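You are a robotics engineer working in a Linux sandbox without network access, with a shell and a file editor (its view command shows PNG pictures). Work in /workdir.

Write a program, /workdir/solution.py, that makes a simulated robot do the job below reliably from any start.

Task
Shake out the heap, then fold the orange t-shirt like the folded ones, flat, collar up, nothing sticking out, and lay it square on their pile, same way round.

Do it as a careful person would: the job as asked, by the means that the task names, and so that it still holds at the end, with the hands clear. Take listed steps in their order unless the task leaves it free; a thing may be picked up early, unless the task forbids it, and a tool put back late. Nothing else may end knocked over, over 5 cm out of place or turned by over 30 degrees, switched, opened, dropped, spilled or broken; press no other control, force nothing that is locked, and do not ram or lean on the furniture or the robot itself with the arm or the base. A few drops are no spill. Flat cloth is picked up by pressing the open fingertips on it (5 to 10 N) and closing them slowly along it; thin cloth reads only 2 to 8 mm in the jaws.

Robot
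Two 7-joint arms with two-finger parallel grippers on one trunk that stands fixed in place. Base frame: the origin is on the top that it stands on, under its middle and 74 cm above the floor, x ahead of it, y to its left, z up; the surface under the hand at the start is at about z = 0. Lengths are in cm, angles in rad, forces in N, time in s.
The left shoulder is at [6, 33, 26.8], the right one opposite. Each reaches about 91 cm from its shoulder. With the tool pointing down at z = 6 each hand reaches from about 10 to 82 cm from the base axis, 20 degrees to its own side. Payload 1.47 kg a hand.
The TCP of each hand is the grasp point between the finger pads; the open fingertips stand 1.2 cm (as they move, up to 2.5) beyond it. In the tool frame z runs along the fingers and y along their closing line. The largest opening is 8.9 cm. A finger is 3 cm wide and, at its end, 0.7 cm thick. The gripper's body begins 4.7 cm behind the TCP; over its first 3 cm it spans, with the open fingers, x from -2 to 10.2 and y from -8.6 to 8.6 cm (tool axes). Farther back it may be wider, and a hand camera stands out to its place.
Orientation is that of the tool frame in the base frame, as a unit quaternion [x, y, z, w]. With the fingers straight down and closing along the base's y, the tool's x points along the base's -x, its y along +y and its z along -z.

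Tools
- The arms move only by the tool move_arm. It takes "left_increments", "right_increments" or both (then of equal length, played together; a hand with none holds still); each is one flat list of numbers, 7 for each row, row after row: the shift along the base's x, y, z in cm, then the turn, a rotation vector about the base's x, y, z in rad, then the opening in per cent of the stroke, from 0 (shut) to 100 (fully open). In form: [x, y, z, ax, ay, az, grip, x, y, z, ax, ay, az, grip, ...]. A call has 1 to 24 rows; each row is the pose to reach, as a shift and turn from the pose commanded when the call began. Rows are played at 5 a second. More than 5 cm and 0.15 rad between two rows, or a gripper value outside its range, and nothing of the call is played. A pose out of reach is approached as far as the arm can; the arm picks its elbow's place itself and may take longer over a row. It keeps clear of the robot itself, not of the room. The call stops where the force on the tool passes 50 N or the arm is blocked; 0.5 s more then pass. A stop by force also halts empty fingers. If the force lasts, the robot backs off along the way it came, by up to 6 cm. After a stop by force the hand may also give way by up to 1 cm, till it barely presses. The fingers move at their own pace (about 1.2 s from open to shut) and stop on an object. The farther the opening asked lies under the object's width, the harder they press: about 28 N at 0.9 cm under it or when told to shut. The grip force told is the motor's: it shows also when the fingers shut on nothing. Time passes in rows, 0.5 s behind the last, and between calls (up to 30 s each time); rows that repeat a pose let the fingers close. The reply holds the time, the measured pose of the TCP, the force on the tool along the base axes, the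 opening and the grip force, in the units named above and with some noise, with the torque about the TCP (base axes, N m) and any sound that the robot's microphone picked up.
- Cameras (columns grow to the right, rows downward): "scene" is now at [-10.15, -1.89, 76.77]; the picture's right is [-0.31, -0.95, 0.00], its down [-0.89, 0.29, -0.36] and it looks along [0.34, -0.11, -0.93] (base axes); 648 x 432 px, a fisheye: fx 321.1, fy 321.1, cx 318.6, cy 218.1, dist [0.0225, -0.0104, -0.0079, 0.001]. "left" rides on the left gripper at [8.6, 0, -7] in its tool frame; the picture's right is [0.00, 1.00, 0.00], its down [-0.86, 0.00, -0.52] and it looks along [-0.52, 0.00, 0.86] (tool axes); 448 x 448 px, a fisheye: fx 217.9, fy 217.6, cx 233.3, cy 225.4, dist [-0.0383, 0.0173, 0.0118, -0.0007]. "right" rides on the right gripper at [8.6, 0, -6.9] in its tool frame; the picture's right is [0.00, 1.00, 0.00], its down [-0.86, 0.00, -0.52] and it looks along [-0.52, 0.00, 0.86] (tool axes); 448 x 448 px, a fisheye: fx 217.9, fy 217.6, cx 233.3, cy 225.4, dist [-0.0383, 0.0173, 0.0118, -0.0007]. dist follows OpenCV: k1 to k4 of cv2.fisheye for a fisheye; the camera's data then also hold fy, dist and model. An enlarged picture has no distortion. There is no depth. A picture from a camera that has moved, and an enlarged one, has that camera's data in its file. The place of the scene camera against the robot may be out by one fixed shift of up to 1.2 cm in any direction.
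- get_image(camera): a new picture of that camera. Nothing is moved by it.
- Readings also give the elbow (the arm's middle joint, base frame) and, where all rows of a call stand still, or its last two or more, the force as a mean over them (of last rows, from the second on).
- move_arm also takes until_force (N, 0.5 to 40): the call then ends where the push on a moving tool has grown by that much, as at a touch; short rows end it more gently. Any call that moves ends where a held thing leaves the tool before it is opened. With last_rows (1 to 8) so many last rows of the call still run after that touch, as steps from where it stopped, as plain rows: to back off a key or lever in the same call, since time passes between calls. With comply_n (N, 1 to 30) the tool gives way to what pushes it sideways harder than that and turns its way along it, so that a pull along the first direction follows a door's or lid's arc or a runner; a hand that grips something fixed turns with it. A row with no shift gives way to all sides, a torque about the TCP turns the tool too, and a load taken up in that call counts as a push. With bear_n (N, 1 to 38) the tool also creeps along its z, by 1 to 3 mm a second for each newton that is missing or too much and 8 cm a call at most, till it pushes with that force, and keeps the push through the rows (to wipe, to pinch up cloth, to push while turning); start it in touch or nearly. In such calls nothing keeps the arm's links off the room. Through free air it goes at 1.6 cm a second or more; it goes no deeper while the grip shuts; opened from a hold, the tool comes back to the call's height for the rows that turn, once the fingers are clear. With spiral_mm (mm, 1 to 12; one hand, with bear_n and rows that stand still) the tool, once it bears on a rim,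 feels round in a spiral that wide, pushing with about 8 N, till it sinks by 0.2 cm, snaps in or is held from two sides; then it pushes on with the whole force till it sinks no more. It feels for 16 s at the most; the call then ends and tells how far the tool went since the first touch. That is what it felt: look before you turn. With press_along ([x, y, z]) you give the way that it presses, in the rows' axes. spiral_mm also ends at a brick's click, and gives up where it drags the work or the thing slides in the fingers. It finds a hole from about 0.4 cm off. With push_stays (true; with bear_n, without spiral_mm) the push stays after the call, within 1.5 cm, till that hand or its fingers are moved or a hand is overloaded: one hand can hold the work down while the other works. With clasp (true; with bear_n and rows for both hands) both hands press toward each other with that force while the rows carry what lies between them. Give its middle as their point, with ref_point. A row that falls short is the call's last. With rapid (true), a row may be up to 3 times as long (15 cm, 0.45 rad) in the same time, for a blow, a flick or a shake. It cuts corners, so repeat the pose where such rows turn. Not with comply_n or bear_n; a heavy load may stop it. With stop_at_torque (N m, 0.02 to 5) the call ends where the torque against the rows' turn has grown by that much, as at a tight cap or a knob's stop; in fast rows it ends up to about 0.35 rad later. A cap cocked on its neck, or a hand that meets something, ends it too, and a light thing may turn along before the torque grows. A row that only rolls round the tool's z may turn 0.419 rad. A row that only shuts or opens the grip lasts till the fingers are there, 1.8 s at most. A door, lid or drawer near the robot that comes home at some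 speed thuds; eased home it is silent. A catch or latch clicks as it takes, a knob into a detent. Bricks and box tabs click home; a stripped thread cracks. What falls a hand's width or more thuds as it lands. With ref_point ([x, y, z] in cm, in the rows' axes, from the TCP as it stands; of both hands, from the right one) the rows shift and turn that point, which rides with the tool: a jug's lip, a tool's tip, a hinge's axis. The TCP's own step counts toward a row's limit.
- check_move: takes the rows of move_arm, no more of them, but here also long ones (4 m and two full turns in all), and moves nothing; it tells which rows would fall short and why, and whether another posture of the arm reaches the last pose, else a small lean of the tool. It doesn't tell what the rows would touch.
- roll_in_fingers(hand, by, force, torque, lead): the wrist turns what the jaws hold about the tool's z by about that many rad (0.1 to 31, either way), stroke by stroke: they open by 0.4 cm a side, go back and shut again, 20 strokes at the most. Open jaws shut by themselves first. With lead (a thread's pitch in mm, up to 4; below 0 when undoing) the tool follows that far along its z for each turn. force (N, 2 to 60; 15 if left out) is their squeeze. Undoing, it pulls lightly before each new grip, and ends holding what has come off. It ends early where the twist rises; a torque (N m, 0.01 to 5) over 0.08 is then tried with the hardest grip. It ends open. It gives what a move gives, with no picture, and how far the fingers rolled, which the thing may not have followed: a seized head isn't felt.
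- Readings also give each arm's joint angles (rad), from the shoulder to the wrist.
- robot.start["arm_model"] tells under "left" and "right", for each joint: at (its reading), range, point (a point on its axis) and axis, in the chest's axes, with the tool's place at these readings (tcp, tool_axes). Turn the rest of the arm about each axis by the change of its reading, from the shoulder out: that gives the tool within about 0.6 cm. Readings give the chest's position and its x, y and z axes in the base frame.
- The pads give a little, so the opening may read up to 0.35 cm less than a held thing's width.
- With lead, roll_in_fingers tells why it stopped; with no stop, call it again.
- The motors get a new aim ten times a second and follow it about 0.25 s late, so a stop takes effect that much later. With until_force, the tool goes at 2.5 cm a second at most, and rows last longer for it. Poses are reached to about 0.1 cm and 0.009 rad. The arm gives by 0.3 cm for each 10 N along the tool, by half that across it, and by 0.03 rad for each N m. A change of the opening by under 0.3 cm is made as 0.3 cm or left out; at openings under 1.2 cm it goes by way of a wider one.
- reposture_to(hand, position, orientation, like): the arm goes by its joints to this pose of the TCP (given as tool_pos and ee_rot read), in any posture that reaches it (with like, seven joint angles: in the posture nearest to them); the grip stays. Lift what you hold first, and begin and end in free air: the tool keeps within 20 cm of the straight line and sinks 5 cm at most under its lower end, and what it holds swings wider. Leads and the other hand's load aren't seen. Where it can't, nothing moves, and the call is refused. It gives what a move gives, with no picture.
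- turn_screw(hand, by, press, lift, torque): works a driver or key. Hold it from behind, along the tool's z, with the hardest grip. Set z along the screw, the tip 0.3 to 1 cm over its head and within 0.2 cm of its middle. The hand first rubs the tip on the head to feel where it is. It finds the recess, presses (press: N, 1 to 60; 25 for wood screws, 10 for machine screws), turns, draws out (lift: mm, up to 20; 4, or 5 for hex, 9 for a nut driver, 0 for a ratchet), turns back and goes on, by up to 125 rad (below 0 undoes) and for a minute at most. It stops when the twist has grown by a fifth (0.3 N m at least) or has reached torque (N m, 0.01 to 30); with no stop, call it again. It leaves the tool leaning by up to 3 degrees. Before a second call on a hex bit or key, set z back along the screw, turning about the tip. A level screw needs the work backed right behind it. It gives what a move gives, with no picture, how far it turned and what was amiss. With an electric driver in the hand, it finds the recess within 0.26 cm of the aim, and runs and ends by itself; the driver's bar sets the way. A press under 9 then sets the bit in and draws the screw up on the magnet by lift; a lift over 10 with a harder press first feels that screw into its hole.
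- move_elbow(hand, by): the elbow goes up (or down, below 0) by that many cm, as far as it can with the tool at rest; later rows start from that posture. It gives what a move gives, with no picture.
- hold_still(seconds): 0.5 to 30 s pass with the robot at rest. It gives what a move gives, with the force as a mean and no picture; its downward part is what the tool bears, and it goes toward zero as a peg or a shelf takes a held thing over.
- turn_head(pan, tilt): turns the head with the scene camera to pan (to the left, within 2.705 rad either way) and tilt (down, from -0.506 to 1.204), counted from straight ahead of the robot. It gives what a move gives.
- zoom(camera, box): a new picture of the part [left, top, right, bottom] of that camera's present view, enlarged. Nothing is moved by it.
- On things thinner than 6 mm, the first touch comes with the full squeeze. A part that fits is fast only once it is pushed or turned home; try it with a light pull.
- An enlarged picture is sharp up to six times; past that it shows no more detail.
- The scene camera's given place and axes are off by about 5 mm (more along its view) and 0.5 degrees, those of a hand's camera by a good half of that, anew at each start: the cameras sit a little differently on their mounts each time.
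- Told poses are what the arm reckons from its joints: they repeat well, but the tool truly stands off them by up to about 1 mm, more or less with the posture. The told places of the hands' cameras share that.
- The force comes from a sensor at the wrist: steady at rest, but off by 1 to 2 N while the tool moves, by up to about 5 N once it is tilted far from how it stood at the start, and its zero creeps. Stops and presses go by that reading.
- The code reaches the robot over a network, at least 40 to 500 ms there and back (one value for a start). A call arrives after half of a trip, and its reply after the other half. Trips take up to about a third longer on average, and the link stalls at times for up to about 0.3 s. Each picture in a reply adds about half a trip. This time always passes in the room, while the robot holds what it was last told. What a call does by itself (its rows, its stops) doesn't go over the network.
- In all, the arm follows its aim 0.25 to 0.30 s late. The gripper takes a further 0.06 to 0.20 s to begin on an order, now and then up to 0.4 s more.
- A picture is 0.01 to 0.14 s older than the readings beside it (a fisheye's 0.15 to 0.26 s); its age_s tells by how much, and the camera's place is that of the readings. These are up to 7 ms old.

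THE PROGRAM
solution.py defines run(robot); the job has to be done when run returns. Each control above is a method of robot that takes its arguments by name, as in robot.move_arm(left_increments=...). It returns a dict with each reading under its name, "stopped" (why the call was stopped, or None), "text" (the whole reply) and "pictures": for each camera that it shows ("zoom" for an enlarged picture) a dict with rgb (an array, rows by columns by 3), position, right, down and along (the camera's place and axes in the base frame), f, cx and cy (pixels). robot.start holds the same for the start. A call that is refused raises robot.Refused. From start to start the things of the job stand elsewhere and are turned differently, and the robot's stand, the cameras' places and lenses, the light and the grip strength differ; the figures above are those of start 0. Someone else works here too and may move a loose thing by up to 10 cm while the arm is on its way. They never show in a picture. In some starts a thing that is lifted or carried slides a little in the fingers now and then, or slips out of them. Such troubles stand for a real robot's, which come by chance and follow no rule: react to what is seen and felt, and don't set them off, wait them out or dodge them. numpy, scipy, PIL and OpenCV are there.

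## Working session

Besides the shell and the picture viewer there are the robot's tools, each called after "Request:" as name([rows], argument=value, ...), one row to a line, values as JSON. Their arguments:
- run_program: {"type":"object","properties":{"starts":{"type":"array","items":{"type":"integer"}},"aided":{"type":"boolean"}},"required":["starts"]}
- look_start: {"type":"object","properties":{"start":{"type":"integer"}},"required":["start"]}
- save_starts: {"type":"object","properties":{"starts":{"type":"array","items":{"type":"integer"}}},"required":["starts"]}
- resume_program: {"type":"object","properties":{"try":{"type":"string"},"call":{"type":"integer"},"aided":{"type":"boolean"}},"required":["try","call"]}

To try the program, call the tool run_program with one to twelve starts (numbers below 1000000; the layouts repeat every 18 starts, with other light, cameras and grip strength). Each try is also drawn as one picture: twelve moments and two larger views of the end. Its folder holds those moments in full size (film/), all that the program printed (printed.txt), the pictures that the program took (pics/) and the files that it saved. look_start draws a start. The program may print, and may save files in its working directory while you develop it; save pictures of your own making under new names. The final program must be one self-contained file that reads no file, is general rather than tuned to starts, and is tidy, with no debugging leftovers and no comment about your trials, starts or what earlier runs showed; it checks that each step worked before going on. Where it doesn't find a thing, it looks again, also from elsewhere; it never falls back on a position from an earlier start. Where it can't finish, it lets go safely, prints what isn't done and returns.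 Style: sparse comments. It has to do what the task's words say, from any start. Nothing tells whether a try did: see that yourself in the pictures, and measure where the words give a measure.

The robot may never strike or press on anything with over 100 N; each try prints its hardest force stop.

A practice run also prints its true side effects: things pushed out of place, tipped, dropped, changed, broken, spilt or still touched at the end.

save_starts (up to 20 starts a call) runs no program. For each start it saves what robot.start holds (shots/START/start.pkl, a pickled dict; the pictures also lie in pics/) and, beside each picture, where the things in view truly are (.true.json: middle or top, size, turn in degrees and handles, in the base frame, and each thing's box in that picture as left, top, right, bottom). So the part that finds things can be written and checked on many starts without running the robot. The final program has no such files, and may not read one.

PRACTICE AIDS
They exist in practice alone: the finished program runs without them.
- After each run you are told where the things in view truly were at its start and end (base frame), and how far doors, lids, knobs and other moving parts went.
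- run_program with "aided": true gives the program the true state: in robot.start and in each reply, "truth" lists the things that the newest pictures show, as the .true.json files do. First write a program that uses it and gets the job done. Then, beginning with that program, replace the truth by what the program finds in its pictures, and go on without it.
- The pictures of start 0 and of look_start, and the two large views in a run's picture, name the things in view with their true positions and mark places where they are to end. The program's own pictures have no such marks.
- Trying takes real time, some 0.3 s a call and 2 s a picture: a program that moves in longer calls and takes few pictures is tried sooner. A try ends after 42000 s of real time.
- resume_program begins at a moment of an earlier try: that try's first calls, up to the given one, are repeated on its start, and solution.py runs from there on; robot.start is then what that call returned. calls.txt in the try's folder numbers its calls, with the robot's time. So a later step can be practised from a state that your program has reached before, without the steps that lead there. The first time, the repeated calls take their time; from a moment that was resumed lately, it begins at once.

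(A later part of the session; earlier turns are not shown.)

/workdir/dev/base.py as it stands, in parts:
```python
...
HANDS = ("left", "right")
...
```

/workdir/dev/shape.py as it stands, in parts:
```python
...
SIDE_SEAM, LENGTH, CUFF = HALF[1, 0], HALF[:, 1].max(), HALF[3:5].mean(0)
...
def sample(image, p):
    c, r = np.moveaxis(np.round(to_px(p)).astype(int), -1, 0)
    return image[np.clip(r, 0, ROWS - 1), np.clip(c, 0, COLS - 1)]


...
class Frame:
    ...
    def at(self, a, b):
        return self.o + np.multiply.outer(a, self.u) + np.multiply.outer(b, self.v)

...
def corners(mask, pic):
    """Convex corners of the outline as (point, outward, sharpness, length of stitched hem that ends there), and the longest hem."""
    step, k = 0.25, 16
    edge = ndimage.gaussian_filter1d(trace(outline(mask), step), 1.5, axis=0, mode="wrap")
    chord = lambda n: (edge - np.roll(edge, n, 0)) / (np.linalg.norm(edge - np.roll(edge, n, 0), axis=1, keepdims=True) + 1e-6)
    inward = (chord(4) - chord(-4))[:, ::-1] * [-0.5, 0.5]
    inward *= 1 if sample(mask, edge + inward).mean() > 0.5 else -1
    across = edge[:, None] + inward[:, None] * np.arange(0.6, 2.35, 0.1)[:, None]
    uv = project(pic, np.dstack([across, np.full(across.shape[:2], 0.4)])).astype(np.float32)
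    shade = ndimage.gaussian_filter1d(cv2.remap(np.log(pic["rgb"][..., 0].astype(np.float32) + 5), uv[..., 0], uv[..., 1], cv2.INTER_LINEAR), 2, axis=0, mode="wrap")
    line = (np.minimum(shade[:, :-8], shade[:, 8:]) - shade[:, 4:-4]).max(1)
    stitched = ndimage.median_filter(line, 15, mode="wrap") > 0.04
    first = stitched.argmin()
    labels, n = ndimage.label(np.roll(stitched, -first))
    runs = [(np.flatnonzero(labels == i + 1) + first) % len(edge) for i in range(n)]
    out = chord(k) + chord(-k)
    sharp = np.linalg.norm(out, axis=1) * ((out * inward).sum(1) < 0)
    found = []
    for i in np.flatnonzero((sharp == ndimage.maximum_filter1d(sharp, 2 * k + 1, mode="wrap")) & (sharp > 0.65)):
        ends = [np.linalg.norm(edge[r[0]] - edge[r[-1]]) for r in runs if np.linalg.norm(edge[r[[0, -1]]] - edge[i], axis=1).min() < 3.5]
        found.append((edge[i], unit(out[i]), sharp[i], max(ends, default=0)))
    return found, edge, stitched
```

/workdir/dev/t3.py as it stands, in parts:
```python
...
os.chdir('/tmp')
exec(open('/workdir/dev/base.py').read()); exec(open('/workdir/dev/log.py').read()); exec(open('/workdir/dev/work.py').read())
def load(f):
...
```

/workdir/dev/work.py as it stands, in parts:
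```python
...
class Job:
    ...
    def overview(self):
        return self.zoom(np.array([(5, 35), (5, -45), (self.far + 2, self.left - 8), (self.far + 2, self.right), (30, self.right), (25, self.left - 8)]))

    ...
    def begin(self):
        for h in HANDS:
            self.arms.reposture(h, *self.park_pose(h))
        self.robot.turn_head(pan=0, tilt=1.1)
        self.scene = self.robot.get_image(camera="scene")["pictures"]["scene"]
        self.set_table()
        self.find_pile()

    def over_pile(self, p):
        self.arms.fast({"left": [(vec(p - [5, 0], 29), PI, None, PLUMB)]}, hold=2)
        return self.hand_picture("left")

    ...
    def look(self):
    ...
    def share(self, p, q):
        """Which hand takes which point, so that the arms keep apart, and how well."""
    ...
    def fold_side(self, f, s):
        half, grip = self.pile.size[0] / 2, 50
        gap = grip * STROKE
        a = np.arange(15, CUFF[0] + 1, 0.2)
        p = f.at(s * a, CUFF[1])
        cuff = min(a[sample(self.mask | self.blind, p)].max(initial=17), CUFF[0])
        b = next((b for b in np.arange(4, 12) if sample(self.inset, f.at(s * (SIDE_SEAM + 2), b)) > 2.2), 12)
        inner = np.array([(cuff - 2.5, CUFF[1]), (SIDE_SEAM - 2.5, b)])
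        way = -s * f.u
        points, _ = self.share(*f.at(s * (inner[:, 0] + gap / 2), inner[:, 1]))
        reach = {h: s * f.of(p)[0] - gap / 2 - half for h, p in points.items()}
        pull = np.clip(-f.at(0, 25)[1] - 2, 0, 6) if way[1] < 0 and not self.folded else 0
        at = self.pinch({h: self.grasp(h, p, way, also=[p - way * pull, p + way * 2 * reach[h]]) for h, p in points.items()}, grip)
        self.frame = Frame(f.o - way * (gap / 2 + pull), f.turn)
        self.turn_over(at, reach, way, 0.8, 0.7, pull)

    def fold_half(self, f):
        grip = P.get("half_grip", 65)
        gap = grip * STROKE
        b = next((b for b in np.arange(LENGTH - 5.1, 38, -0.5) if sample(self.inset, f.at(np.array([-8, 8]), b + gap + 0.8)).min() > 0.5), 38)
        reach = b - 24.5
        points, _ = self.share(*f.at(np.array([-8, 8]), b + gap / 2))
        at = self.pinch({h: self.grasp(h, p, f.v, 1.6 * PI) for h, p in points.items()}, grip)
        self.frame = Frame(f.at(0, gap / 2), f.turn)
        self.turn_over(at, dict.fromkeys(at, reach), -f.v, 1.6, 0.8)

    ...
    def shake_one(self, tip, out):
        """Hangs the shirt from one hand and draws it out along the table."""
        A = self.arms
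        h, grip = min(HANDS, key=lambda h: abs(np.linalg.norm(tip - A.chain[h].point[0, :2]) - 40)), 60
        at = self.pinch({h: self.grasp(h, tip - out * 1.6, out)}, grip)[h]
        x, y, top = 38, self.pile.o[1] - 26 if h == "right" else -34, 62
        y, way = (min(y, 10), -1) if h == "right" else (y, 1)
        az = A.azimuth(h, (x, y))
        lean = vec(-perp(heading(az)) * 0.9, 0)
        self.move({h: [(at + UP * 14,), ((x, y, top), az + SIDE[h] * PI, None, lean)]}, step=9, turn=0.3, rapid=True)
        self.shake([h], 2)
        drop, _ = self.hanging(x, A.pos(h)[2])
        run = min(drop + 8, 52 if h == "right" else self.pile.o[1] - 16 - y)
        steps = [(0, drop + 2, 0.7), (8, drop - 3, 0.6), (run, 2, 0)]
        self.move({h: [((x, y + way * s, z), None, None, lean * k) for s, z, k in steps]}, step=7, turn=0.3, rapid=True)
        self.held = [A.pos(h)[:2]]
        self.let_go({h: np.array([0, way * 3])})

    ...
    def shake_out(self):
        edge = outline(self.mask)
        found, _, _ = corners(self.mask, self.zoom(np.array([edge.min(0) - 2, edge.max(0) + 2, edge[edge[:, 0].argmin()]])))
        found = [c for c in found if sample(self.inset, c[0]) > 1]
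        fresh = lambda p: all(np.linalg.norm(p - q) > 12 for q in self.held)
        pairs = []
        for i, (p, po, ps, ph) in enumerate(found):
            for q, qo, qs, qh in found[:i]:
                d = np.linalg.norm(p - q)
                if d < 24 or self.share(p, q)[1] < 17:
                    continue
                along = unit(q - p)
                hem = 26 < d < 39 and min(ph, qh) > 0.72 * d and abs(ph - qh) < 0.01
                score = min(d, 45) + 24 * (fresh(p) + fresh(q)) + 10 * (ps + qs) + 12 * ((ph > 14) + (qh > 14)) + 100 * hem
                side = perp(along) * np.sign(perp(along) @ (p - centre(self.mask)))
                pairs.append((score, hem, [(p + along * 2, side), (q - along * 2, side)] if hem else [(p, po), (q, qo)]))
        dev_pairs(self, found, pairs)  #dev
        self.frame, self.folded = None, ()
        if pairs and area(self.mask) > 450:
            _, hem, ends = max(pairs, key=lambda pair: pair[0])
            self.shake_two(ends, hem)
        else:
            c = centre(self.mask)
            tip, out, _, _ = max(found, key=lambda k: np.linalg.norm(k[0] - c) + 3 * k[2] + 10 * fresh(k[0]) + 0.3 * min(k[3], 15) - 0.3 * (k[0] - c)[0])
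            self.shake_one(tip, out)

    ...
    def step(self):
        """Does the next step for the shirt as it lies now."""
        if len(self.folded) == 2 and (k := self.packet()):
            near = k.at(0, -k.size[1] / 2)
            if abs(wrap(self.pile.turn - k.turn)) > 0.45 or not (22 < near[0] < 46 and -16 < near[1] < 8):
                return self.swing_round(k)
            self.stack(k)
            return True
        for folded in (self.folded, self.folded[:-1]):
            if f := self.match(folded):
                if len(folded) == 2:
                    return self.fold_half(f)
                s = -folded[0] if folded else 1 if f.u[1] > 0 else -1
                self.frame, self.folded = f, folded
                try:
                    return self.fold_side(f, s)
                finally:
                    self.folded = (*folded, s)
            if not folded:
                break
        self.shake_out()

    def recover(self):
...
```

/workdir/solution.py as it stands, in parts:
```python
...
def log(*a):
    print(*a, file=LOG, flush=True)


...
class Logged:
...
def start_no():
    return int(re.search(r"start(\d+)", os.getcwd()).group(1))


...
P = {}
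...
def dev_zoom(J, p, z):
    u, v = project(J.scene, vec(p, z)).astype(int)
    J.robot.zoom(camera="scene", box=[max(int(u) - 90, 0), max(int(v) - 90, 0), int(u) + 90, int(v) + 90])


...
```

```bash
cd /workdir; python3 - <<'E'
s=open('dev/work.py').read()
s=s.replace("pull = np.clip(-f.at(0, 25)[1] - 2, 0, 6) if way[1] < 0 and not self.folded else 0","pull = 0 if self.folded else np.clip(f.at(0, 42)[1] * np.sign(way[1]) - 1, 0, 6)")
s=s.replace("s = -folded[0] if folded else 1 if f.u[1] > 0 else -1","s = -folded[0] if folded else 1 if f.u[1] * (f.at(0, 42)[1] - 0.5) < 0 else -1")
s=s.replace('''        b = next((b for b in np.arange(LENGTH - 5.1, 38, -0.5) if sample(self.inset, f.at(np.array([-8, 8]), b + gap + 0.8)).min() > 0.5), 38)
''','''        both = np.array([-8, 8])
        on_table = lambda b: sample(self.inset, f.at(both, b + gap + 0.8)).min() > 0.5
        off_post = lambda b: all(x + 1.3 * max(abs(y) - 3, 0) > 10.7 for x, y in f.at(both, b + gap / 2))
        b = next((b for b in np.arange(LENGTH - 5.1, 38, -0.5) if on_table(b) and off_post(b)), 38)
''')
s=s.replace("points, _ = self.share(*f.at(np.array([-8, 8]), b + gap / 2))","points, _ = self.share(*f.at(both, b + gap / 2))")
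open('dev/work.py','w').write(s)
E
cat > dev/exp2.py <<'E'


VARIANTS = {
    54: {}, 70: dict(tow_depth=4, over=1.5), 56: dict(depth=4, tow_lift=1.5), 57: dict(radius=19, z_end=1.2, sweep=2.5), 59: dict(half_grip=55, depth=2.2, over=3.5),
    61: dict(first=True, toward=False, limit=5200), 63: dict(first=True, toward=True, limit=5200),
    55: {}, 58: {}, 60: {}, 64: {}, 73: {},
}


def run(robot):
    P.update(VARIANTS.get(start_no(), {}))
    log("P", P)
    J = Job(Logged(robot))
    t0 = time.time()
    try:
        J.begin()
        first = P.get("first")
        for n in range(P.get("steps", 14)):
            J.look()
            if J.mask is None or time.time() - t0 > P.get("limit", 5000):
                break
            try:
                if first:
                    J.shake_out()
                    first = False
                elif J.step():
                    break
            except Retry as e:
                log("RETRY", e)
                J.recover()
        J.overview()
        dev_zoom(J, J.pile.o, 4)
        J.over_pile(J.pile.o)
        log("end", J.robot.truth)
    except Exception:
        import traceback
        log(traceback.format_exc())
E
cat dev/base.py dev/log.py dev/shape.py dev/work.py dev/exp2.py > solution.py; for k in 54 70 55; do timeout 250 python3 dev/fake.py $k; grep -vE "^#" /tmp/dry_start$k/log.txt | cut -c1-200 | head -24; grep -c REACH /tmp/dry_start$k/log.txt; done
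```

```text
P {}
pile [45.19720464 37.5892413 ] 78.05453152221789 [21.28644795 24.15162923] 4.093060611051242 shift [0.01808379 0.00642688] table 59.71329538997469 64.78734896943853 -60.75408670931059
look 1 1944 {'top_z': 0.7, 'own_corners': [[57.4, 14.8, 0.2], [57.9, -21.7, 0.3], [19.4, -31.5, 0.3], [18.6, 23.4, 0.3]], 'lies_open': 1.0, 'neck': [9.3, -4.2, 0.2]}
match () [57.49219173 -3.43051175] 3.15 miss 0.0 0.15 over 0.0 short 22.08
register [0.4 0. ] 0.95 {'left': (array([0.2, 0.2]), 0.96), 'right': (array([0.4, 0. ]), 0.97)}
look 2 1944 {'top_z': 0.7, 'own_corners': [[57.4, 14.8, 0.2], [57.9, -21.7, 0.3], [19.4, -31.5, 0.3], [18.6, 23.4, 0.3]], 'lies_open': 1.0, 'neck': [9.3, -4.2, 0.2]}
match (1,) [57.1378287   4.16083286] 3.16 miss 0.37 1.9 over 330.72 short 34.88
match () [57.49219173 -3.43051175] 3.15 miss 0.0 0.15 over 0.0 short 22.08
register [0.4 0. ] 0.95 {'left': (array([0.2, 0.2]), 0.96), 'right': (array([0.4, 0. ]), 0.97)}
look 3 1944 {'top_z': 0.7, 'own_corners': [[57.4, 14.8, 0.2], [57.9, -21.7, 0.3], [19.4, -31.5, 0.3], [18.6, 23.4, 0.3]], 'lies_open': 1.0, 'neck': [9.3, -4.2, 0.2]}
match (1,) [57.1378287   4.16083286] 3.16 miss 0.37 1.9 over 330.72 short 34.88
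match () [57.49219173 -3.43051175] 3.15 miss 0.0 0.15 over 0.0 short 22.08
register [0.4 0. ] 0.95 {'left': (array([0.2, 0.2]), 0.96), 'right': (array([0.4, 0. ]), 0.97)}
look 4 1944 {'top_z': 0.7, 'own_corners': [[57.4, 14.8, 0.2], [57.9, -21.7, 0.3], [19.4, -31.5, 0.3], [18.6, 23.4, 0.3]], 'lies_open': 1.0, 'neck': [9.3, -4.2, 0.2]}
match (1,) [57.1378287   4.16083286] 3.16 miss 0.37 1.9 over 330.72 short 34.88
match () [57.49219173 -3.43051175] 3.15 miss 0.0 0.15 over 0.0 short 22.08
register [0.4 0. ] 0.95 {'left': (array([0.2, 0.2]), 0.96), 'right': (array([0.4, 0. ]), 0.97)}
look 5 1944 {'top_z': 0.7, 'own_corners': [[57.4, 14.8, 0.2], [57.9, -21.7, 0.3], [19.4, -31.5, 0.3], [18.6, 23.4, 0.3]], 'lies_open': 1.0, 'neck': [9.3, -4.2, 0.2]}
match (1,) [57.1378287   4.16083286] 3.16 miss 0.37 1.9 over 330.72 short 34.88
match () [57.49219173 -3.43051175] 3.15 miss 0.0 0.15 over 0.0 short 22.08
register [0.4 0. ] 0.95 {'left': (array([0.2, 0.2]), 0.96), 'right': (array([0.4, 0. ]), 0.97)}
look 6 1944 {'top_z': 0.7, 'own_corners': [[57.4, 14.8, 0.2], [57.9, -21.7, 0.3], [19.4, -31.5, 0.3], [18.6, 23.4, 0.3]], 'lies_open': 1.0, 'neck': [9.3, -4.2, 0.2]}
match (1,) [57.1378287   4.16083286] 3.16 miss 0.37 1.9 over 330.72 short 34.88
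match () [57.49219173 -3.43051175] 3.15 miss 0.0 0.15 over 0.0 short 22.08
0
P {'tow_depth': 4, 'over': 1.5}
pile [42.91386626 41.6993983 ] 90.95166556592619 [21.20501127 24.06986953] 4.1803706066233195 shift [0.08790989 0.0304011 ] table 61.0905811623247 64.79202483821496 -60.72045037968054
look 1 1941 {'top_z': 0.8, 'own_corners': [[59.2, 13.8, 0.2], [53.5, -22.2, 0.3], [13.9, -25.3, 0.3], [22.4, 28.9, 0.3]], 'lies_open': 1.0, 'neck': [8.6, 3.3, 0.2]}
match () [56.26654111 -4.14570623] 2.98 miss 0.0 0.16 over 0.0 short 23.68
register [ 0.2 -0.2] 0.96 {'left': (array([ 0.2, -0.2]), 0.97), 'right': (array([ 0.2, -0.2]), 0.95)}
look 2 1941 {'top_z': 0.8, 'own_corners': [[59.2, 13.8, 0.2], [53.5, -22.2, 0.3], [13.9, -25.3, 0.3], [22.4, 28.9, 0.3]], 'lies_open': 1.0, 'neck': [8.6, 3.3, 0.2]}
match (-1,) [56.18744203 -4.30405854] 2.99 miss 0.38 2.67 over 358.36 short 9.64
match () [56.26654111 -4.14570623] 2.98 miss 0.0 0.16 over 0.0 short 23.68
register [ 0.2 -0.2] 0.96 {'left': (array([ 0.2, -0.2]), 0.97), 'right': (array([ 0.2, -0.2]), 0.95)}
look 3 1941 {'top_z': 0.8, 'own_corners': [[59.2, 13.8, 0.2], [53.5, -22.2, 0.3], [13.9, -25.3, 0.3], [22.4, 28.9, 0.3]], 'lies_open': 1.0, 'neck': [8.6, 3.3, 0.2]}
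match (-1,) [56.18744203 -4.30405854] 2.99 miss 0.38 2.67 over 358.36 short 9.64
match () [56.26654111 -4.14570623] 2.98 miss 0.0 0.16 over 0.0 short 23.68
register [ 0.2 -0.2] 0.96 {'left': (array([ 0.2, -0.2]), 0.97), 'right': (array([ 0.2, -0.2]), 0.95)}
look 4 1941 {'top_z': 0.8, 'own_corners': [[59.2, 13.8, 0.2], [53.5, -22.2, 0.3], [13.9, -25.3, 0.3], [22.4, 28.9, 0.3]], 'lies_open': 1.0, 'neck': [8.6, 3.3, 0.2]}
match (-1,) [56.18744203 -4.30405854] 2.99 miss 0.38 2.67 over 358.36 short 9.64
match () [56.26654111 -4.14570623] 2.98 miss 0.0 0.16 over 0.0 short 23.68
register [ 0.2 -0.2] 0.96 {'left': (array([ 0.2, -0.2]), 0.97), 'right': (array([ 0.2, -0.2]), 0.95)}
look 5 1941 {'top_z': 0.8, 'own_corners': [[59.2, 13.8, 0.2], [53.5, -22.2, 0.3], [13.9, -25.3, 0.3], [22.4, 28.9, 0.3]], 'lies_open': 1.0, 'neck': [8.6, 3.3, 0.2]}
match (-1,) [56.18744203 -4.30405854] 2.99 miss 0.38 2.67 over 358.36 short 9.64
match () [56.26654111 -4.14570623] 2.98 miss 0.0 0.16 over 0.0 short 23.68
register [ 0.2 -0.2] 0.96 {'left': (array([ 0.2, -0.2]), 0.97), 'right': (array([ 0.2, -0.2]), 0.95)}
look 6 1941 {'top_z': 0.8, 'own_corners': [[59.2, 13.8, 0.2], [53.5, -22.2, 0.3], [13.9, -25.3, 0.3], [22.4, 28.9, 0.3]], 'lies_open': 1.0, 'neck': [8.6, 3.3, 0.2]}
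match (-1,) [56.18744203 -4.30405854] 2.99 miss 0.38 2.67 over 358.36 short 9.64
match () [56.26654111 -4.14570623] 2.98 miss 0.0 0.16 over 0.0 short 23.68
0
P {}
pile [42.79998357 39.50508115] 86.97318917935401 [21.24212172 24.12373702] 4.145077293565112 shift [0.04118654 0.02442375] table 57.853695544357926 64.79061085549695 -60.73826356937121
look 1 311 {'top_z': 12.8, 'own_corners': [[43.3, -23.4, 0.2], [35.4, -25.4, 0.2], [33.5, -13.2, 0.1], [41.2, -30.3, 0.4]], 'lies_open': 0.17, 'neck': [27.3, -17.4, 0.1]}
match () [ 22.8800752  -27.19604387] -0.41 miss 0.51 6.09 over 0.0 short 1033.08
Traceback (most recent call last):
  File "/workdir/solution.py", line 903, in run
    elif J.step():
         ~~~~~~^^
  File "/workdir/solution.py", line 867, in step
    self.shake_out()
    ~~~~~~~~~~~~~~^^
  File "/workdir/solution.py", line 815, in shake_out
    tip, out, _, _ = max(found, key=lambda k: np.linalg.norm(k[0] - c) + 3 * k[2] + 10 * fresh(k[0]) + 0.3 * min(k[3], 15) - 0.3 * (k[0] - c)[0])
                     ~~~^^^^^^^^^^^^^^^^^^^^^^^^^^^^^^^^^^^^^^^^^^^^^^^^^^^^^^^^^^^^^^^^^^^^^^^^^^^^^^^^^^^^^^^^^^^^^^^^^^^^^^^^^^^^^^^^^^^^^^^^^
ValueError: max() iterable argument is empty

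0
```

```bash
cd /workdir; python3 - <<'E'
s=open('dev/shape.py').read()
s=s.replace("(sharp > 0.65)","(sharp > min(0.65, 0.8 * sharp.max()))")
open('dev/shape.py','w').write(s)
s=open('dev/work.py').read()
s=s.replace("found = [c for c in found if sample(self.inset, c[0]) > 1]","found = [c for c in found if sample(self.inset, c[0]) > 1] or found")
open('dev/work.py','w').write(s)
E
cat dev/base.py dev/log.py dev/shape.py dev/work.py dev/exp2.py > solution.py; for k in 55 61; do timeout 250 python3 dev/fake.py $k; grep -vE "^#" /tmp/dry_start$k/log.txt | cut -c1-160 | head -14; grep -c REACH /tmp/dry_start$k/log.txt; done
```

```text
P {}
pile [42.79998357 39.50508115] 86.97318917935401 [21.24212172 24.12373702] 4.145077293565112 shift [0.04118654 0.02442375] table 57.853695544357926 64.790610855
look 1 311 {'top_z': 12.8, 'own_corners': [[43.3, -23.4, 0.2], [35.4, -25.4, 0.2], [33.5, -13.2, 0.1], [41.2, -30.3, 0.4]], 'lies_open': 0.17, 'neck': [27.3, -1
match () [ 22.8800752  -27.19604387] -0.41 miss 0.51 6.09 over 0.0 short 1033.08
register [ 0.2 -0.2] 0.99 {'left': (array([ 0.2, -0.2]), 0.99)}
hanging 90.4 pale 0.05
look 2 311 {'top_z': 12.8, 'own_corners': [[43.3, -23.4, 0.2], [35.4, -25.4, 0.2], [33.5, -13.2, 0.1], [41.2, -30.3, 0.4]], 'lies_open': 0.17, 'neck': [27.3, -1
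match () [ 22.8800752  -27.19604387] -0.41 miss 0.51 6.09 over 0.0 short 1033.08
register [ 0.2 -0.2] 0.99 {'left': (array([ 0.2, -0.2]), 0.99)}
hanging 90.4 pale 0.05
look 3 311 {'top_z': 12.8, 'own_corners': [[43.3, -23.4, 0.2], [35.4, -25.4, 0.2], [33.5, -13.2, 0.1], [41.2, -30.3, 0.4]], 'lies_open': 0.17, 'neck': [27.3, -1
match () [ 22.8800752  -27.19604387] -0.41 miss 0.51 6.09 over 0.0 short 1033.08
register [ 0.2 -0.2] 0.99 {'left': (array([ 0.2, -0.2]), 0.99)}
hanging 90.4 pale 0.05
110
P {'first': True, 'toward': False, 'limit': 5200}
pile [45.30164494 38.7059613 ] 100.0019965712078 [21.29993499 24.17547904] 4.08902475191327 shift [-0.03596933  0.0353511 ] table 65.9612253966422 64.7933490442
look 1 1941 {'top_z': 0.8, 'own_corners': [[60.9, 16.1, 0.2], [64.2, -20.3, 0.3], [26.6, -33.0, 0.3], [21.5, 21.7, 0.3]], 'lies_open': 1.0, 'neck': [14.4, -6.6,
register [0.4 0. ] 0.96 {'left': (array([0.2, 0.2]), 0.95), 'right': (array([0.4, 0. ]), 0.97)}
hanging 135.9 pale 0.11
span 61.39996858935677 hem False
look 2 1941 {'top_z': 0.8, 'own_corners': [[60.9, 16.1, 0.2], [64.2, -20.3, 0.3], [26.6, -33.0, 0.3], [21.5, 21.7, 0.3]], 'lies_open': 1.0, 'neck': [14.4, -6.6,
match () [62.31502792 -2.01247477] 3.23 miss 0.0 0.15 over 0.0 short 24.36
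register [0.4 0. ] 0.95 {'left': (array([0.2, 0.2]), 0.97), 'right': (array([0.4, 0. ]), 0.97)}
look 3 1941 {'top_z': 0.8, 'own_corners': [[60.9, 16.1, 0.2], [64.2, -20.3, 0.3], [26.6, -33.0, 0.3], [21.5, 21.7, 0.3]], 'lies_open': 1.0, 'neck': [14.4, -6.6,
match (1,) [61.4285923   5.43446264] 3.23 miss 0.37 1.89 over 326.6 short 34.36
match () [62.31502792 -2.01247477] 3.23 miss 0.0 0.15 over 0.0 short 24.36
register [0.4 0. ] 0.95 {'left': (array([0.2, 0.2]), 0.97), 'right': (array([0.4, 0. ]), 0.97)}
look 4 1941 {'top_z': 0.8, 'own_corners': [[60.9, 16.1, 0.2], [64.2, -20.3, 0.3], [26.6, -33.0, 0.3], [21.5, 21.7, 0.3]], 'lies_open': 1.0, 'neck': [14.4, -6.6,
0
```

```bash
cd /workdir; grep -E "^#" /tmp/dry_start55/log.txt | cut -c1-250 | sed -n 10,24p
```

```text
#10 park:move_arm t=3.4 (+0.8, real 0/2) | l [29.0, 46.0, 30.5] F[0, 0, 0] o4.44 g0 j3=0.0 | r [29.0, -46.0, 30.5] F[0, 0, 0] o8.87 g0 j3=0.0 
#11 zoom:zoom t=3.4 (+0.0, real 0/3) | l [29.0, 46.0, 30.5] F[0, 0, 0] o4.44 g0 j3=0.0 | r [29.0, -46.0, 30.5] F[0, 0, 0] o8.87 g0 j3=0.0 
#12 zoom:zoom t=3.4 (+0.0, real 0/3) | l [29.0, 46.0, 30.5] F[0, 0, 0] o4.44 g0 j3=0.0 | r [29.0, -46.0, 30.5] F[0, 0, 0] o8.87 g0 j3=0.0 
#13 pinch:move_arm t=5.4 (+2.0, real 0/3) | l [26.9, -21.1, 14.5] F[0, 0, 0] o5.33 g0 j3=0.0 | r [29.0, -46.0, 30.5] F[0, 0, 0] o8.87 g0 j3=0.0 
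#14 hand_picture:get_image t=5.4 (+0.0, real 0/3) | l [26.9, -21.1, 14.5] F[0, 0, 0] o5.33 g0 j3=0.0 | r [29.0, -46.0, 30.5] F[0, 0, 0] o8.87 g0 j3=0.0 
#15 pinch:move_arm t=6.8 (+1.4, real 0/3) | l [27.1, -21.3, 2.6] F[0, 0, 0] o5.33 g0 j3=0.0 | r [29.0, -46.0, 30.5] F[0, 0, 0] o8.87 g0 j3=0.0 
#16 pinch:move_arm t=8.2 (+1.4, real 0/3) | l [27.1, -21.3, 2.6] F[0, 0, 0] o0.3 g0 j3=0.0 | r [29.0, -46.0, 30.5] F[0, 0, 0] o8.87 g0 j3=0.0 
#17 move:move_arm t=10.4 (+2.2, real 0/3) | l [37.2, -32.2, 63.6] F[0, 0, 0] o0.3 g0 j3=0.0 | r [29.0, -46.0, 30.5] F[0, 0, 0] o8.87 g0 j3=0.0 REACH left row 7 err 2.1 q [1.1 0.7 0.  0.3 0.  1.3 0. ]
#18 move:move_arm t=13.0 (+2.6, real 0/4) | l [37.2, -32.2, 63.6] F[0, 0, 0] o0.3 g0 j3=0.0 | r [29.0, -46.0, 30.5] F[0, 0, 0] o8.87 g0 j3=0.0 REACH left row 9 err 2.1 q [1.1 0.7 0.  0.3 0.  1.3 0. ]
#19 zoom:zoom t=13.0 (+0.0, real 0/4) | l [37.2, -32.2, 63.6] F[0, 0, 0] o0.3 g0 j3=0.0 | r [29.0, -46.0, 30.5] F[0, 0, 0] o8.87 g0 j3=0.0 
#20 move:move_arm t=16.4 (+3.4, real 0/4) | l [38.0, 23.5, 4.5] F[0, 0, 0] o0.3 g0 j3=0.0 | r [29.0, -46.0, 30.5] F[0, 0, 0] o8.87 g0 j3=0.0 REACH left row 13 err 47.7 q [ 0.3  2.   0.  -0.  -0.   3.  -0.9]
#21 let_go:move_arm t=18.0 (+1.6, real 0/4) | l [38.0, 26.5, 7.5] F[0, 0, 0] o4.44 g0 j3=0.0 | r [29.0, -46.0, 30.5] F[0, 0, 0] o8.87 g0 j3=0.0 REACH left row 4 err 48.5 q [ 0.2  2.   0.  -0.  -0.   3.1 -0.9]
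#22 park:move_arm t=19.4 (+1.4, real 0/4) | l [29.0, 46.0, 30.5] F[0, 0, 0] o4.44 g0 j3=0.0 | r [29.0, -46.0, 30.5] F[0, 0, 0] o8.87 g0 j3=0.0 REACH left row 3 err 55.0 q [-0.7  2.   0.  -0.   1.4  3.1  0.9]
#23 zoom:zoom t=19.4 (+0.0, real 0/4) | l [29.0, 46.0, 30.5] F[0, 0, 0] o4.44 g0 j3=0.0 | r [29.0, -46.0, 30.5] F[0, 0, 0] o8.87 g0 j3=0.0 
#24 zoom:zoom t=19.4 (+0.0, real 0/5) | l [29.0, 46.0, 30.5] F[0, 0, 0] o4.44 g0 j3=0.0 | r [29.0, -46.0, 30.5] F[0, 0, 0] o8.87 g0 j3=0.0 
```

```bash
cd /workdir; python3 - <<'E'
s=open('dev/work.py').read()
s=s.replace('''        h, grip = min(HANDS, key=lambda h: abs(np.linalg.norm(tip - A.chain[h].point[0, :2]) - 40)), 60
''','''        h, grip = "right" if 18 < np.linalg.norm(tip - A.chain["right"].point[0, :2]) < 72 else "left", 60
''')
s=s.replace('''self.pile.o[1] - 26 if h == "right" else -34, 62''','''self.pile.o[1] - 26 if h == "right" else -26, 62''')
open('dev/work.py','w').write(s)
E
cat dev/base.py dev/log.py dev/shape.py dev/work.py dev/exp2.py > solution.py; for k in 55 58 60 64; do timeout 250 python3 dev/fake.py $k;  grep -c REACH /tmp/dry_start$k/log.txt; grep -A8 Traceback /tmp/dry_start$k/log.txt; done
```

```text
0
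0
0
Traceback (most recent call last):
  File "/workdir/solution.py", line 893, in run
    J.begin()
    ~~~~~~~^^
  File "/workdir/solution.py", line 503, in begin
    self.find_pile()
    ~~~~~~~~~~~~~~^^
  File "/workdir/solution.py", line 519, in find_pile
    p = centre(max((m for m in blobs(cloth, 200) if daisy(m, white) is not None), key=boxy))
0
```

Request:
run_program(starts=[54,70,56,57,59,61,63,55,58,60,64,73], aided=true)

```text
start 54: the program ran to its end; ended at 133 s after 82 calls; force stops 0; side effects: none; picture: runs/011_start54/film.png
truly, at the start (base frame, cm): orange t-shirt middle [31.7, -3.8, 0.2], its own corners (two of the hem, then the upper outer ends) [[57.4, 14.8, 0.2], [57.9, -21.7, 0.3], [19.4, -31.5, 0.3], [18.6, 23.4, 0.3]], the middle of its top edge [9.3, -4.2, 0.2], 100% lying open; folded orange t-shirt middle [45.2, 37.6, 3.1], turned 78.0 degrees; folded orange t-shirt middle [44.5, 39.0, 1.0], turned 75.0 degrees
truly, at the end (base frame, cm): orange t-shirt middle [35.1, 3.8, 1.3], its own corners (two of the hem, then the upper outer ends) [[22.4, -7.6, 0.2], [45.2, -17.4, 0.1], [29.1, 1.7, 0.2], [22.2, 18.5, 0.2]], the middle of its top edge [26.7, 9.6, 2.7], 36% lying open; folded orange t-shirt middle [45.2, 37.6, 3.1], turned 78.0 degrees; folded orange t-shirt middle [44.5, 39.0, 1.0], turned 75.0 degrees

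start 70: the program ran to its end; ended at 147 s after 71 calls; force stops 0; side effects: none; picture: runs/011_start70/film.png
truly, at the start (base frame, cm): orange t-shirt middle [30.7, -0.2, 0.2], its own corners (two of the hem, then the upper outer ends) [[59.2, 13.8, 0.2], [53.5, -22.2, 0.3], [13.9, -25.3, 0.3], [22.4, 28.9, 0.3]], the middle of its top edge [8.6, 3.3, 0.2], 100% lying open; folded orange t-shirt middle [42.9, 41.7, 3.1], turned 91.0 degrees; folded orange t-shirt middle [41.9, 42.4, 1.0], turned 89.0 degrees
truly, at the end (base frame, cm): orange t-shirt middle [44.7, 42.3, 5.4], its own corners (two of the hem, then the upper outer ends) [[32.9, 39.5, 5.8], [33.1, 45.5, 5.3], [44.7, 45.7, 5.9], [45.3, 35.4, 5.0]], the middle of its top edge [32.7, 41.5, 5.1], 27% lying open; folded orange t-shirt middle [42.9, 41.7, 3.1], turned 91.0 degrees; folded orange t-shirt middle [41.9, 42.4, 1.0], turned 89.0 degrees

start 56: the program ran to its end; ended at 131 s after 70 calls; force stops 0; side effects: none; picture: runs/011_start56/film.png
truly, at the start (base frame, cm): orange t-shirt middle [37.4, -2.9, 0.2], its own corners (two of the hem, then the upper outer ends) [[64.1, 14.2, 0.2], [62.5, -22.2, 0.2], [23.5, -29.7, 0.3], [25.9, 25.1, 0.3]], the middle of its top edge [15.0, -1.9, 0.2], 100% lying open; folded orange t-shirt middle [43.9, 39.9, 3.1], turned 76.0 degrees; folded orange t-shirt middle [43.1, 41.2, 1.0], turned 74.0 degrees
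truly, at the end (base frame, cm): orange t-shirt middle [46.0, 39.1, 5.4], its own corners (two of the hem, then the upper outer ends) [[34.6, 38.3, 5.4], [36.9, 46.4, 5.2], [44.1, 40.6, 4.6], [48.1, 40.6, 6.2]], the middle of its top edge [33.9, 41.5, 4.3], 29% lying open; folded orange t-shirt middle [43.9, 39.9, 3.1], turned 76.0 degrees; folded orange t-shirt middle [43.1, 41.2, 1.0], turned 74.0 degrees

start 57: the program ran to its end; ended at 150 s after 80 calls; force stops 0; side effects: none; picture: runs/011_start57/film.png
truly, at the start (base frame, cm): orange t-shirt middle [37.1, -2.2, 0.2], its own corners (two of the hem, then the upper outer ends) [[63.2, 15.8, 0.2], [62.9, -20.7, 0.3], [24.2, -29.5, 0.3], [24.7, 25.4, 0.3]], the middle of its top edge [14.7, -2.0, 0.2], 100% lying open; folded orange t-shirt middle [46.5, 38.9, 3.1], turned 80.0 degrees; folded orange t-shirt middle [45.7, 40.5, 1.0], turned 77.0 degrees
truly, at the end (base frame, cm): orange t-shirt middle [48.7, 38.6, 5.3], its own corners (two of the hem, then the upper outer ends) [[36.3, 36.2, 5.1], [38.3, 44.9, 5.4], [49.0, 44.8, 5.1], [50.0, 42.0, 6.2]], the middle of its top edge [36.9, 42.0, 5.0], 29% lying open; folded orange t-shirt middle [46.4, 38.9, 3.1], turned 80.0 degrees; folded orange t-shirt middle [45.7, 40.5, 1.0], turned 77.0 degrees

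start 59: the program ran to its end; ended at 123 s after 71 calls; force stops 0; side effects: none; picture: runs/011_start59/film.png
truly, at the start (base frame, cm): orange t-shirt middle [35.3, -2.4, 0.2], its own corners (two of the hem, then the upper outer ends) [[61.1, 16.0, 0.2], [61.4, -20.5, 0.3], [22.8, -29.9, 0.3], [22.4, 24.9, 0.3]], the middle of its top edge [12.9, -2.6, 0.2], 100% lying open; folded orange t-shirt middle [47.3, 39.7, 3.1], turned 93.0 degrees; folded orange t-shirt middle [46.2, 40.2, 1.0], turned 91.0 degrees
truly, at the end (base frame, cm): orange t-shirt middle [36.9, -22.6, 1.8], its own corners (two of the hem, then the upper outer ends) [[35.3, -13.7, 3.3], [28.4, -6.6, 0.2], [35.3, -5.5, 0.1], [38.0, -20.9, 1.6]], the middle of its top edge [44.0, -18.0, 0.2], 27% lying open; folded orange t-shirt middle [47.3, 39.7, 3.1], turned 93.0 degrees; folded orange t-shirt middle [46.2, 40.2, 1.0], turned 91.0 degrees

start 61: the program ran to its end; ended at 142 s after 73 calls; force stops 0; side effects: none; picture: runs/011_start61/film.png
truly, at the start (base frame, cm): orange t-shirt middle [36.7, -4.5, 0.2], its own corners (two of the hem, then the upper outer ends) [[60.9, 16.1, 0.2], [64.2, -20.3, 0.3], [26.6, -33.0, 0.3], [21.5, 21.7, 0.3]], the middle of its top edge [14.4, -6.6, 0.2], 100% lying open; folded orange t-shirt middle [45.3, 38.7, 3.1], turned 100.0 degrees; folded orange t-shirt middle [44.0, 38.6, 1.0], turned 97.0 degrees
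truly, at the end (base frame, cm): orange t-shirt middle [40.5, -3.3, 1.9], its own corners (two of the hem, then the upper outer ends) [[49.3, 9.3, 1.0], [32.0, -2.6, 0.2], [40.8, -6.0, 1.7], [32.5, 2.5, 0.1]], the middle of its top edge [45.1, 5.1, 0.2], 20% lying open; folded orange t-shirt middle [45.3, 38.7, 3.1], turned 100.0 degrees; folded orange t-shirt middle [44.0, 38.6, 1.0], turned 97.0 degrees

start 63: the program ran to its end; ended at 147 s after 85 calls; force stops 0; side effects: none; picture: runs/011_start63/film.png
truly, at the start (base frame, cm): orange t-shirt middle [36.0, -4.8, 0.2], its own corners (two of the hem, then the upper outer ends) [[63.0, 11.9, 0.2], [60.9, -24.5, 0.3], [21.7, -31.4, 0.3], [24.9, 23.4, 0.3]], the middle of its top edge [13.6, -3.5, 0.2], 100% lying open; folded orange t-shirt middle [46.0, 38.7, 3.1], turned 73.0 degrees; folded orange t-shirt middle [45.3, 39.8, 1.0], turned 71.0 degrees
truly, at the end (base frame, cm): orange t-shirt middle [41.3, 2.7, 0.7], its own corners (two of the hem, then the upper outer ends) [[17.1, 6.1, 1.8], [18.8, -5.9, 2.5], [51.5, -0.4, 1.6], [51.2, 8.5, 2.3]], the middle of its top edge [62.9, 3.3, 0.2], 53% lying open; folded orange t-shirt middle [46.0, 38.7, 3.1], turned 73.0 degrees; folded orange t-shirt middle [45.3, 39.8, 1.0], turned 71.0 degrees

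start 55: the program ran to its end; ended at 127 s after 70 calls; force stops 0; side effects: none; picture: runs/011_start55/film.png
truly, at the start (base frame, cm): orange t-shirt middle [35.2, -22.9, 3.5], its own corners (two of the hem, then the upper outer ends) [[43.3, -23.4, 0.2], [35.4, -25.4, 0.2], [33.5, -13.2, 0.1], [41.2, -30.3, 0.4]], the middle of its top edge [27.3, -17.4, 0.1], 17% lying open; folded orange t-shirt middle [42.8, 39.5, 3.1], turned 87.0 degrees; folded orange t-shirt middle [42.0, 40.6, 1.0], turned 84.0 degrees
truly, at the end (base frame, cm): orange t-shirt middle [45.4, -3.9, 0.4], its own corners (two of the hem, then the upper outer ends) [[20.9, -21.4, 0.2], [21.0, 12.4, 0.7], [56.8, 22.6, 1.1], [57.0, -29.0, 1.1]], the middle of its top edge [62.4, -3.8, -0.8], 90% lying open; folded orange t-shirt middle [42.8, 39.5, 3.1], turned 87.0 degrees; folded orange t-shirt middle [42.0, 40.6, 1.0], turned 84.0 degrees

start 58: the program ran to its end; ended at 121 s after 56 calls; force stops 0; side effects: none; picture: runs/011_start58/film.png
truly, at the start (base frame, cm): orange t-shirt middle [30.2, -17.8, 3.5], its own corners (two of the hem, then the upper outer ends) [[38.3, -18.4, 0.2], [30.4, -20.3, 0.2], [28.5, -8.2, 0.1], [36.2, -25.3, 0.4]], the middle of its top edge [22.3, -12.4, 0.1], 17% lying open; folded orange t-shirt middle [37.2, 43.6, 3.1], turned 89.0 degrees; folded orange t-shirt middle [36.2, 44.5, 1.0], turned 86.0 degrees
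truly, at the end (base frame, cm): orange t-shirt middle [44.5, -6.7, 0.9], its own corners (two of the hem, then the upper outer ends) [[50.5, 19.7, 0.3], [35.0, 9.4, 0.2], [39.1, -21.7, 0.7], [31.0, -5.6, 0.9]], the middle of its top edge [43.4, -22.8, 1.8], 44% lying open; folded orange t-shirt middle [37.2, 43.6, 3.1], turned 89.0 degrees; folded orange t-shirt middle [36.2, 44.5, 1.0], turned 86.0 degrees

start 60: the program ran to its end; ended at 150 s after 83 calls; force stops 0; side effects: none; picture: runs/011_start60/film.png
truly, at the start (base frame, cm): orange t-shirt middle [40.2, -32.8, 3.5], its own corners (two of the hem, then the upper outer ends) [[48.3, -33.4, 0.2], [40.4, -35.3, 0.2], [38.5, -23.2, 0.1], [46.2, -40.3, 0.4]], the middle of its top edge [32.3, -27.4, 0.1], 17% lying open; folded orange t-shirt middle [46.7, 29.1, 3.1], turned 93.0 degrees; folded orange t-shirt middle [45.6, 29.7, 1.0], turned 90.0 degrees
truly, at the end (base frame, cm): orange t-shirt middle [41.8, -9.5, 1.0], its own corners (two of the hem, then the upper outer ends) [[63.3, -19.0, 0.4], [63.5, 1.8, 1.5], [37.9, -8.1, 0.1], [25.3, -17.3, 1.5]], the middle of its top edge [24.6, -9.0, 2.0], 62% lying open; folded orange t-shirt middle [46.7, 29.1, 3.1], turned 93.0 degrees; folded orange t-shirt middle [45.6, 29.7, 1.0], turned 90.0 degrees

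start 64: the program ran to its end; ended at 152 s after 66 calls; force stops 0; side effects: none; picture: runs/011_start64/film.png
truly, at the start (base frame, cm): orange t-shirt middle [36.8, -26.2, 3.5], its own corners (two of the hem, then the upper outer ends) [[28.7, -25.6, 0.2], [36.6, -23.7, 0.2], [38.4, -35.8, 0.1], [30.8, -18.8, 0.4]], the middle of its top edge [44.7, -31.6, 0.1], 16% lying open; folded orange t-shirt middle [39.2, 34.9, 3.1], turned 87.0 degrees; folded orange t-shirt middle [38.3, 36.0, 1.0], turned 85.0 degrees
truly, at the end (base frame, cm): orange t-shirt middle [35.4, -5.3, 0.7], its own corners (two of the hem, then the upper outer ends) [[56.8, -17.4, 2.6], [58.8, 2.4, 0.2], [26.6, 4.9, 0.1], [28.9, -17.4, 0.4]], the middle of its top edge [13.6, -5.8, 0.2], 72% lying open; folded orange t-shirt middle [39.2, 34.9, 3.1], turned 87.0 degrees; folded orange t-shirt middle [38.3, 36.0, 1.0], turned 85.0 degrees

start 73: the program ran to its end; ended at 147 s after 76 calls; force stops 0; side effects: none; picture: runs/011_start73/film.png
truly, at the start (base frame, cm): orange t-shirt middle [35.2, -22.9, 3.5], its own corners (two of the hem, then the upper outer ends) [[43.3, -23.4, 0.2], [35.4, -25.4, 0.2], [33.5, -13.2, 0.1], [41.2, -30.3, 0.4]], the middle of its top edge [27.3, -17.4, 0.1], 17% lying open; folded orange t-shirt middle [42.8, 39.5, 3.1], turned 87.0 degrees; folded orange t-shirt middle [42.0, 40.6, 1.0], turned 84.0 degrees
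truly, at the end (base frame, cm): orange t-shirt middle [41.1, -7.1, 0.7], its own corners (two of the hem, then the upper outer ends) [[26.4, 13.9, 0.2], [51.8, 20.4, 0.2], [34.1, -13.2, 1.9], [26.1, -22.2, 0.1]], the middle of its top edge [51.0, -25.2, 0.3], 67% lying open; folded orange t-shirt middle [42.8, 39.5, 3.1], turned 87.0 degrees; folded orange t-shirt middle [42.0, 40.6, 1.0], turned 84.0 degrees
```

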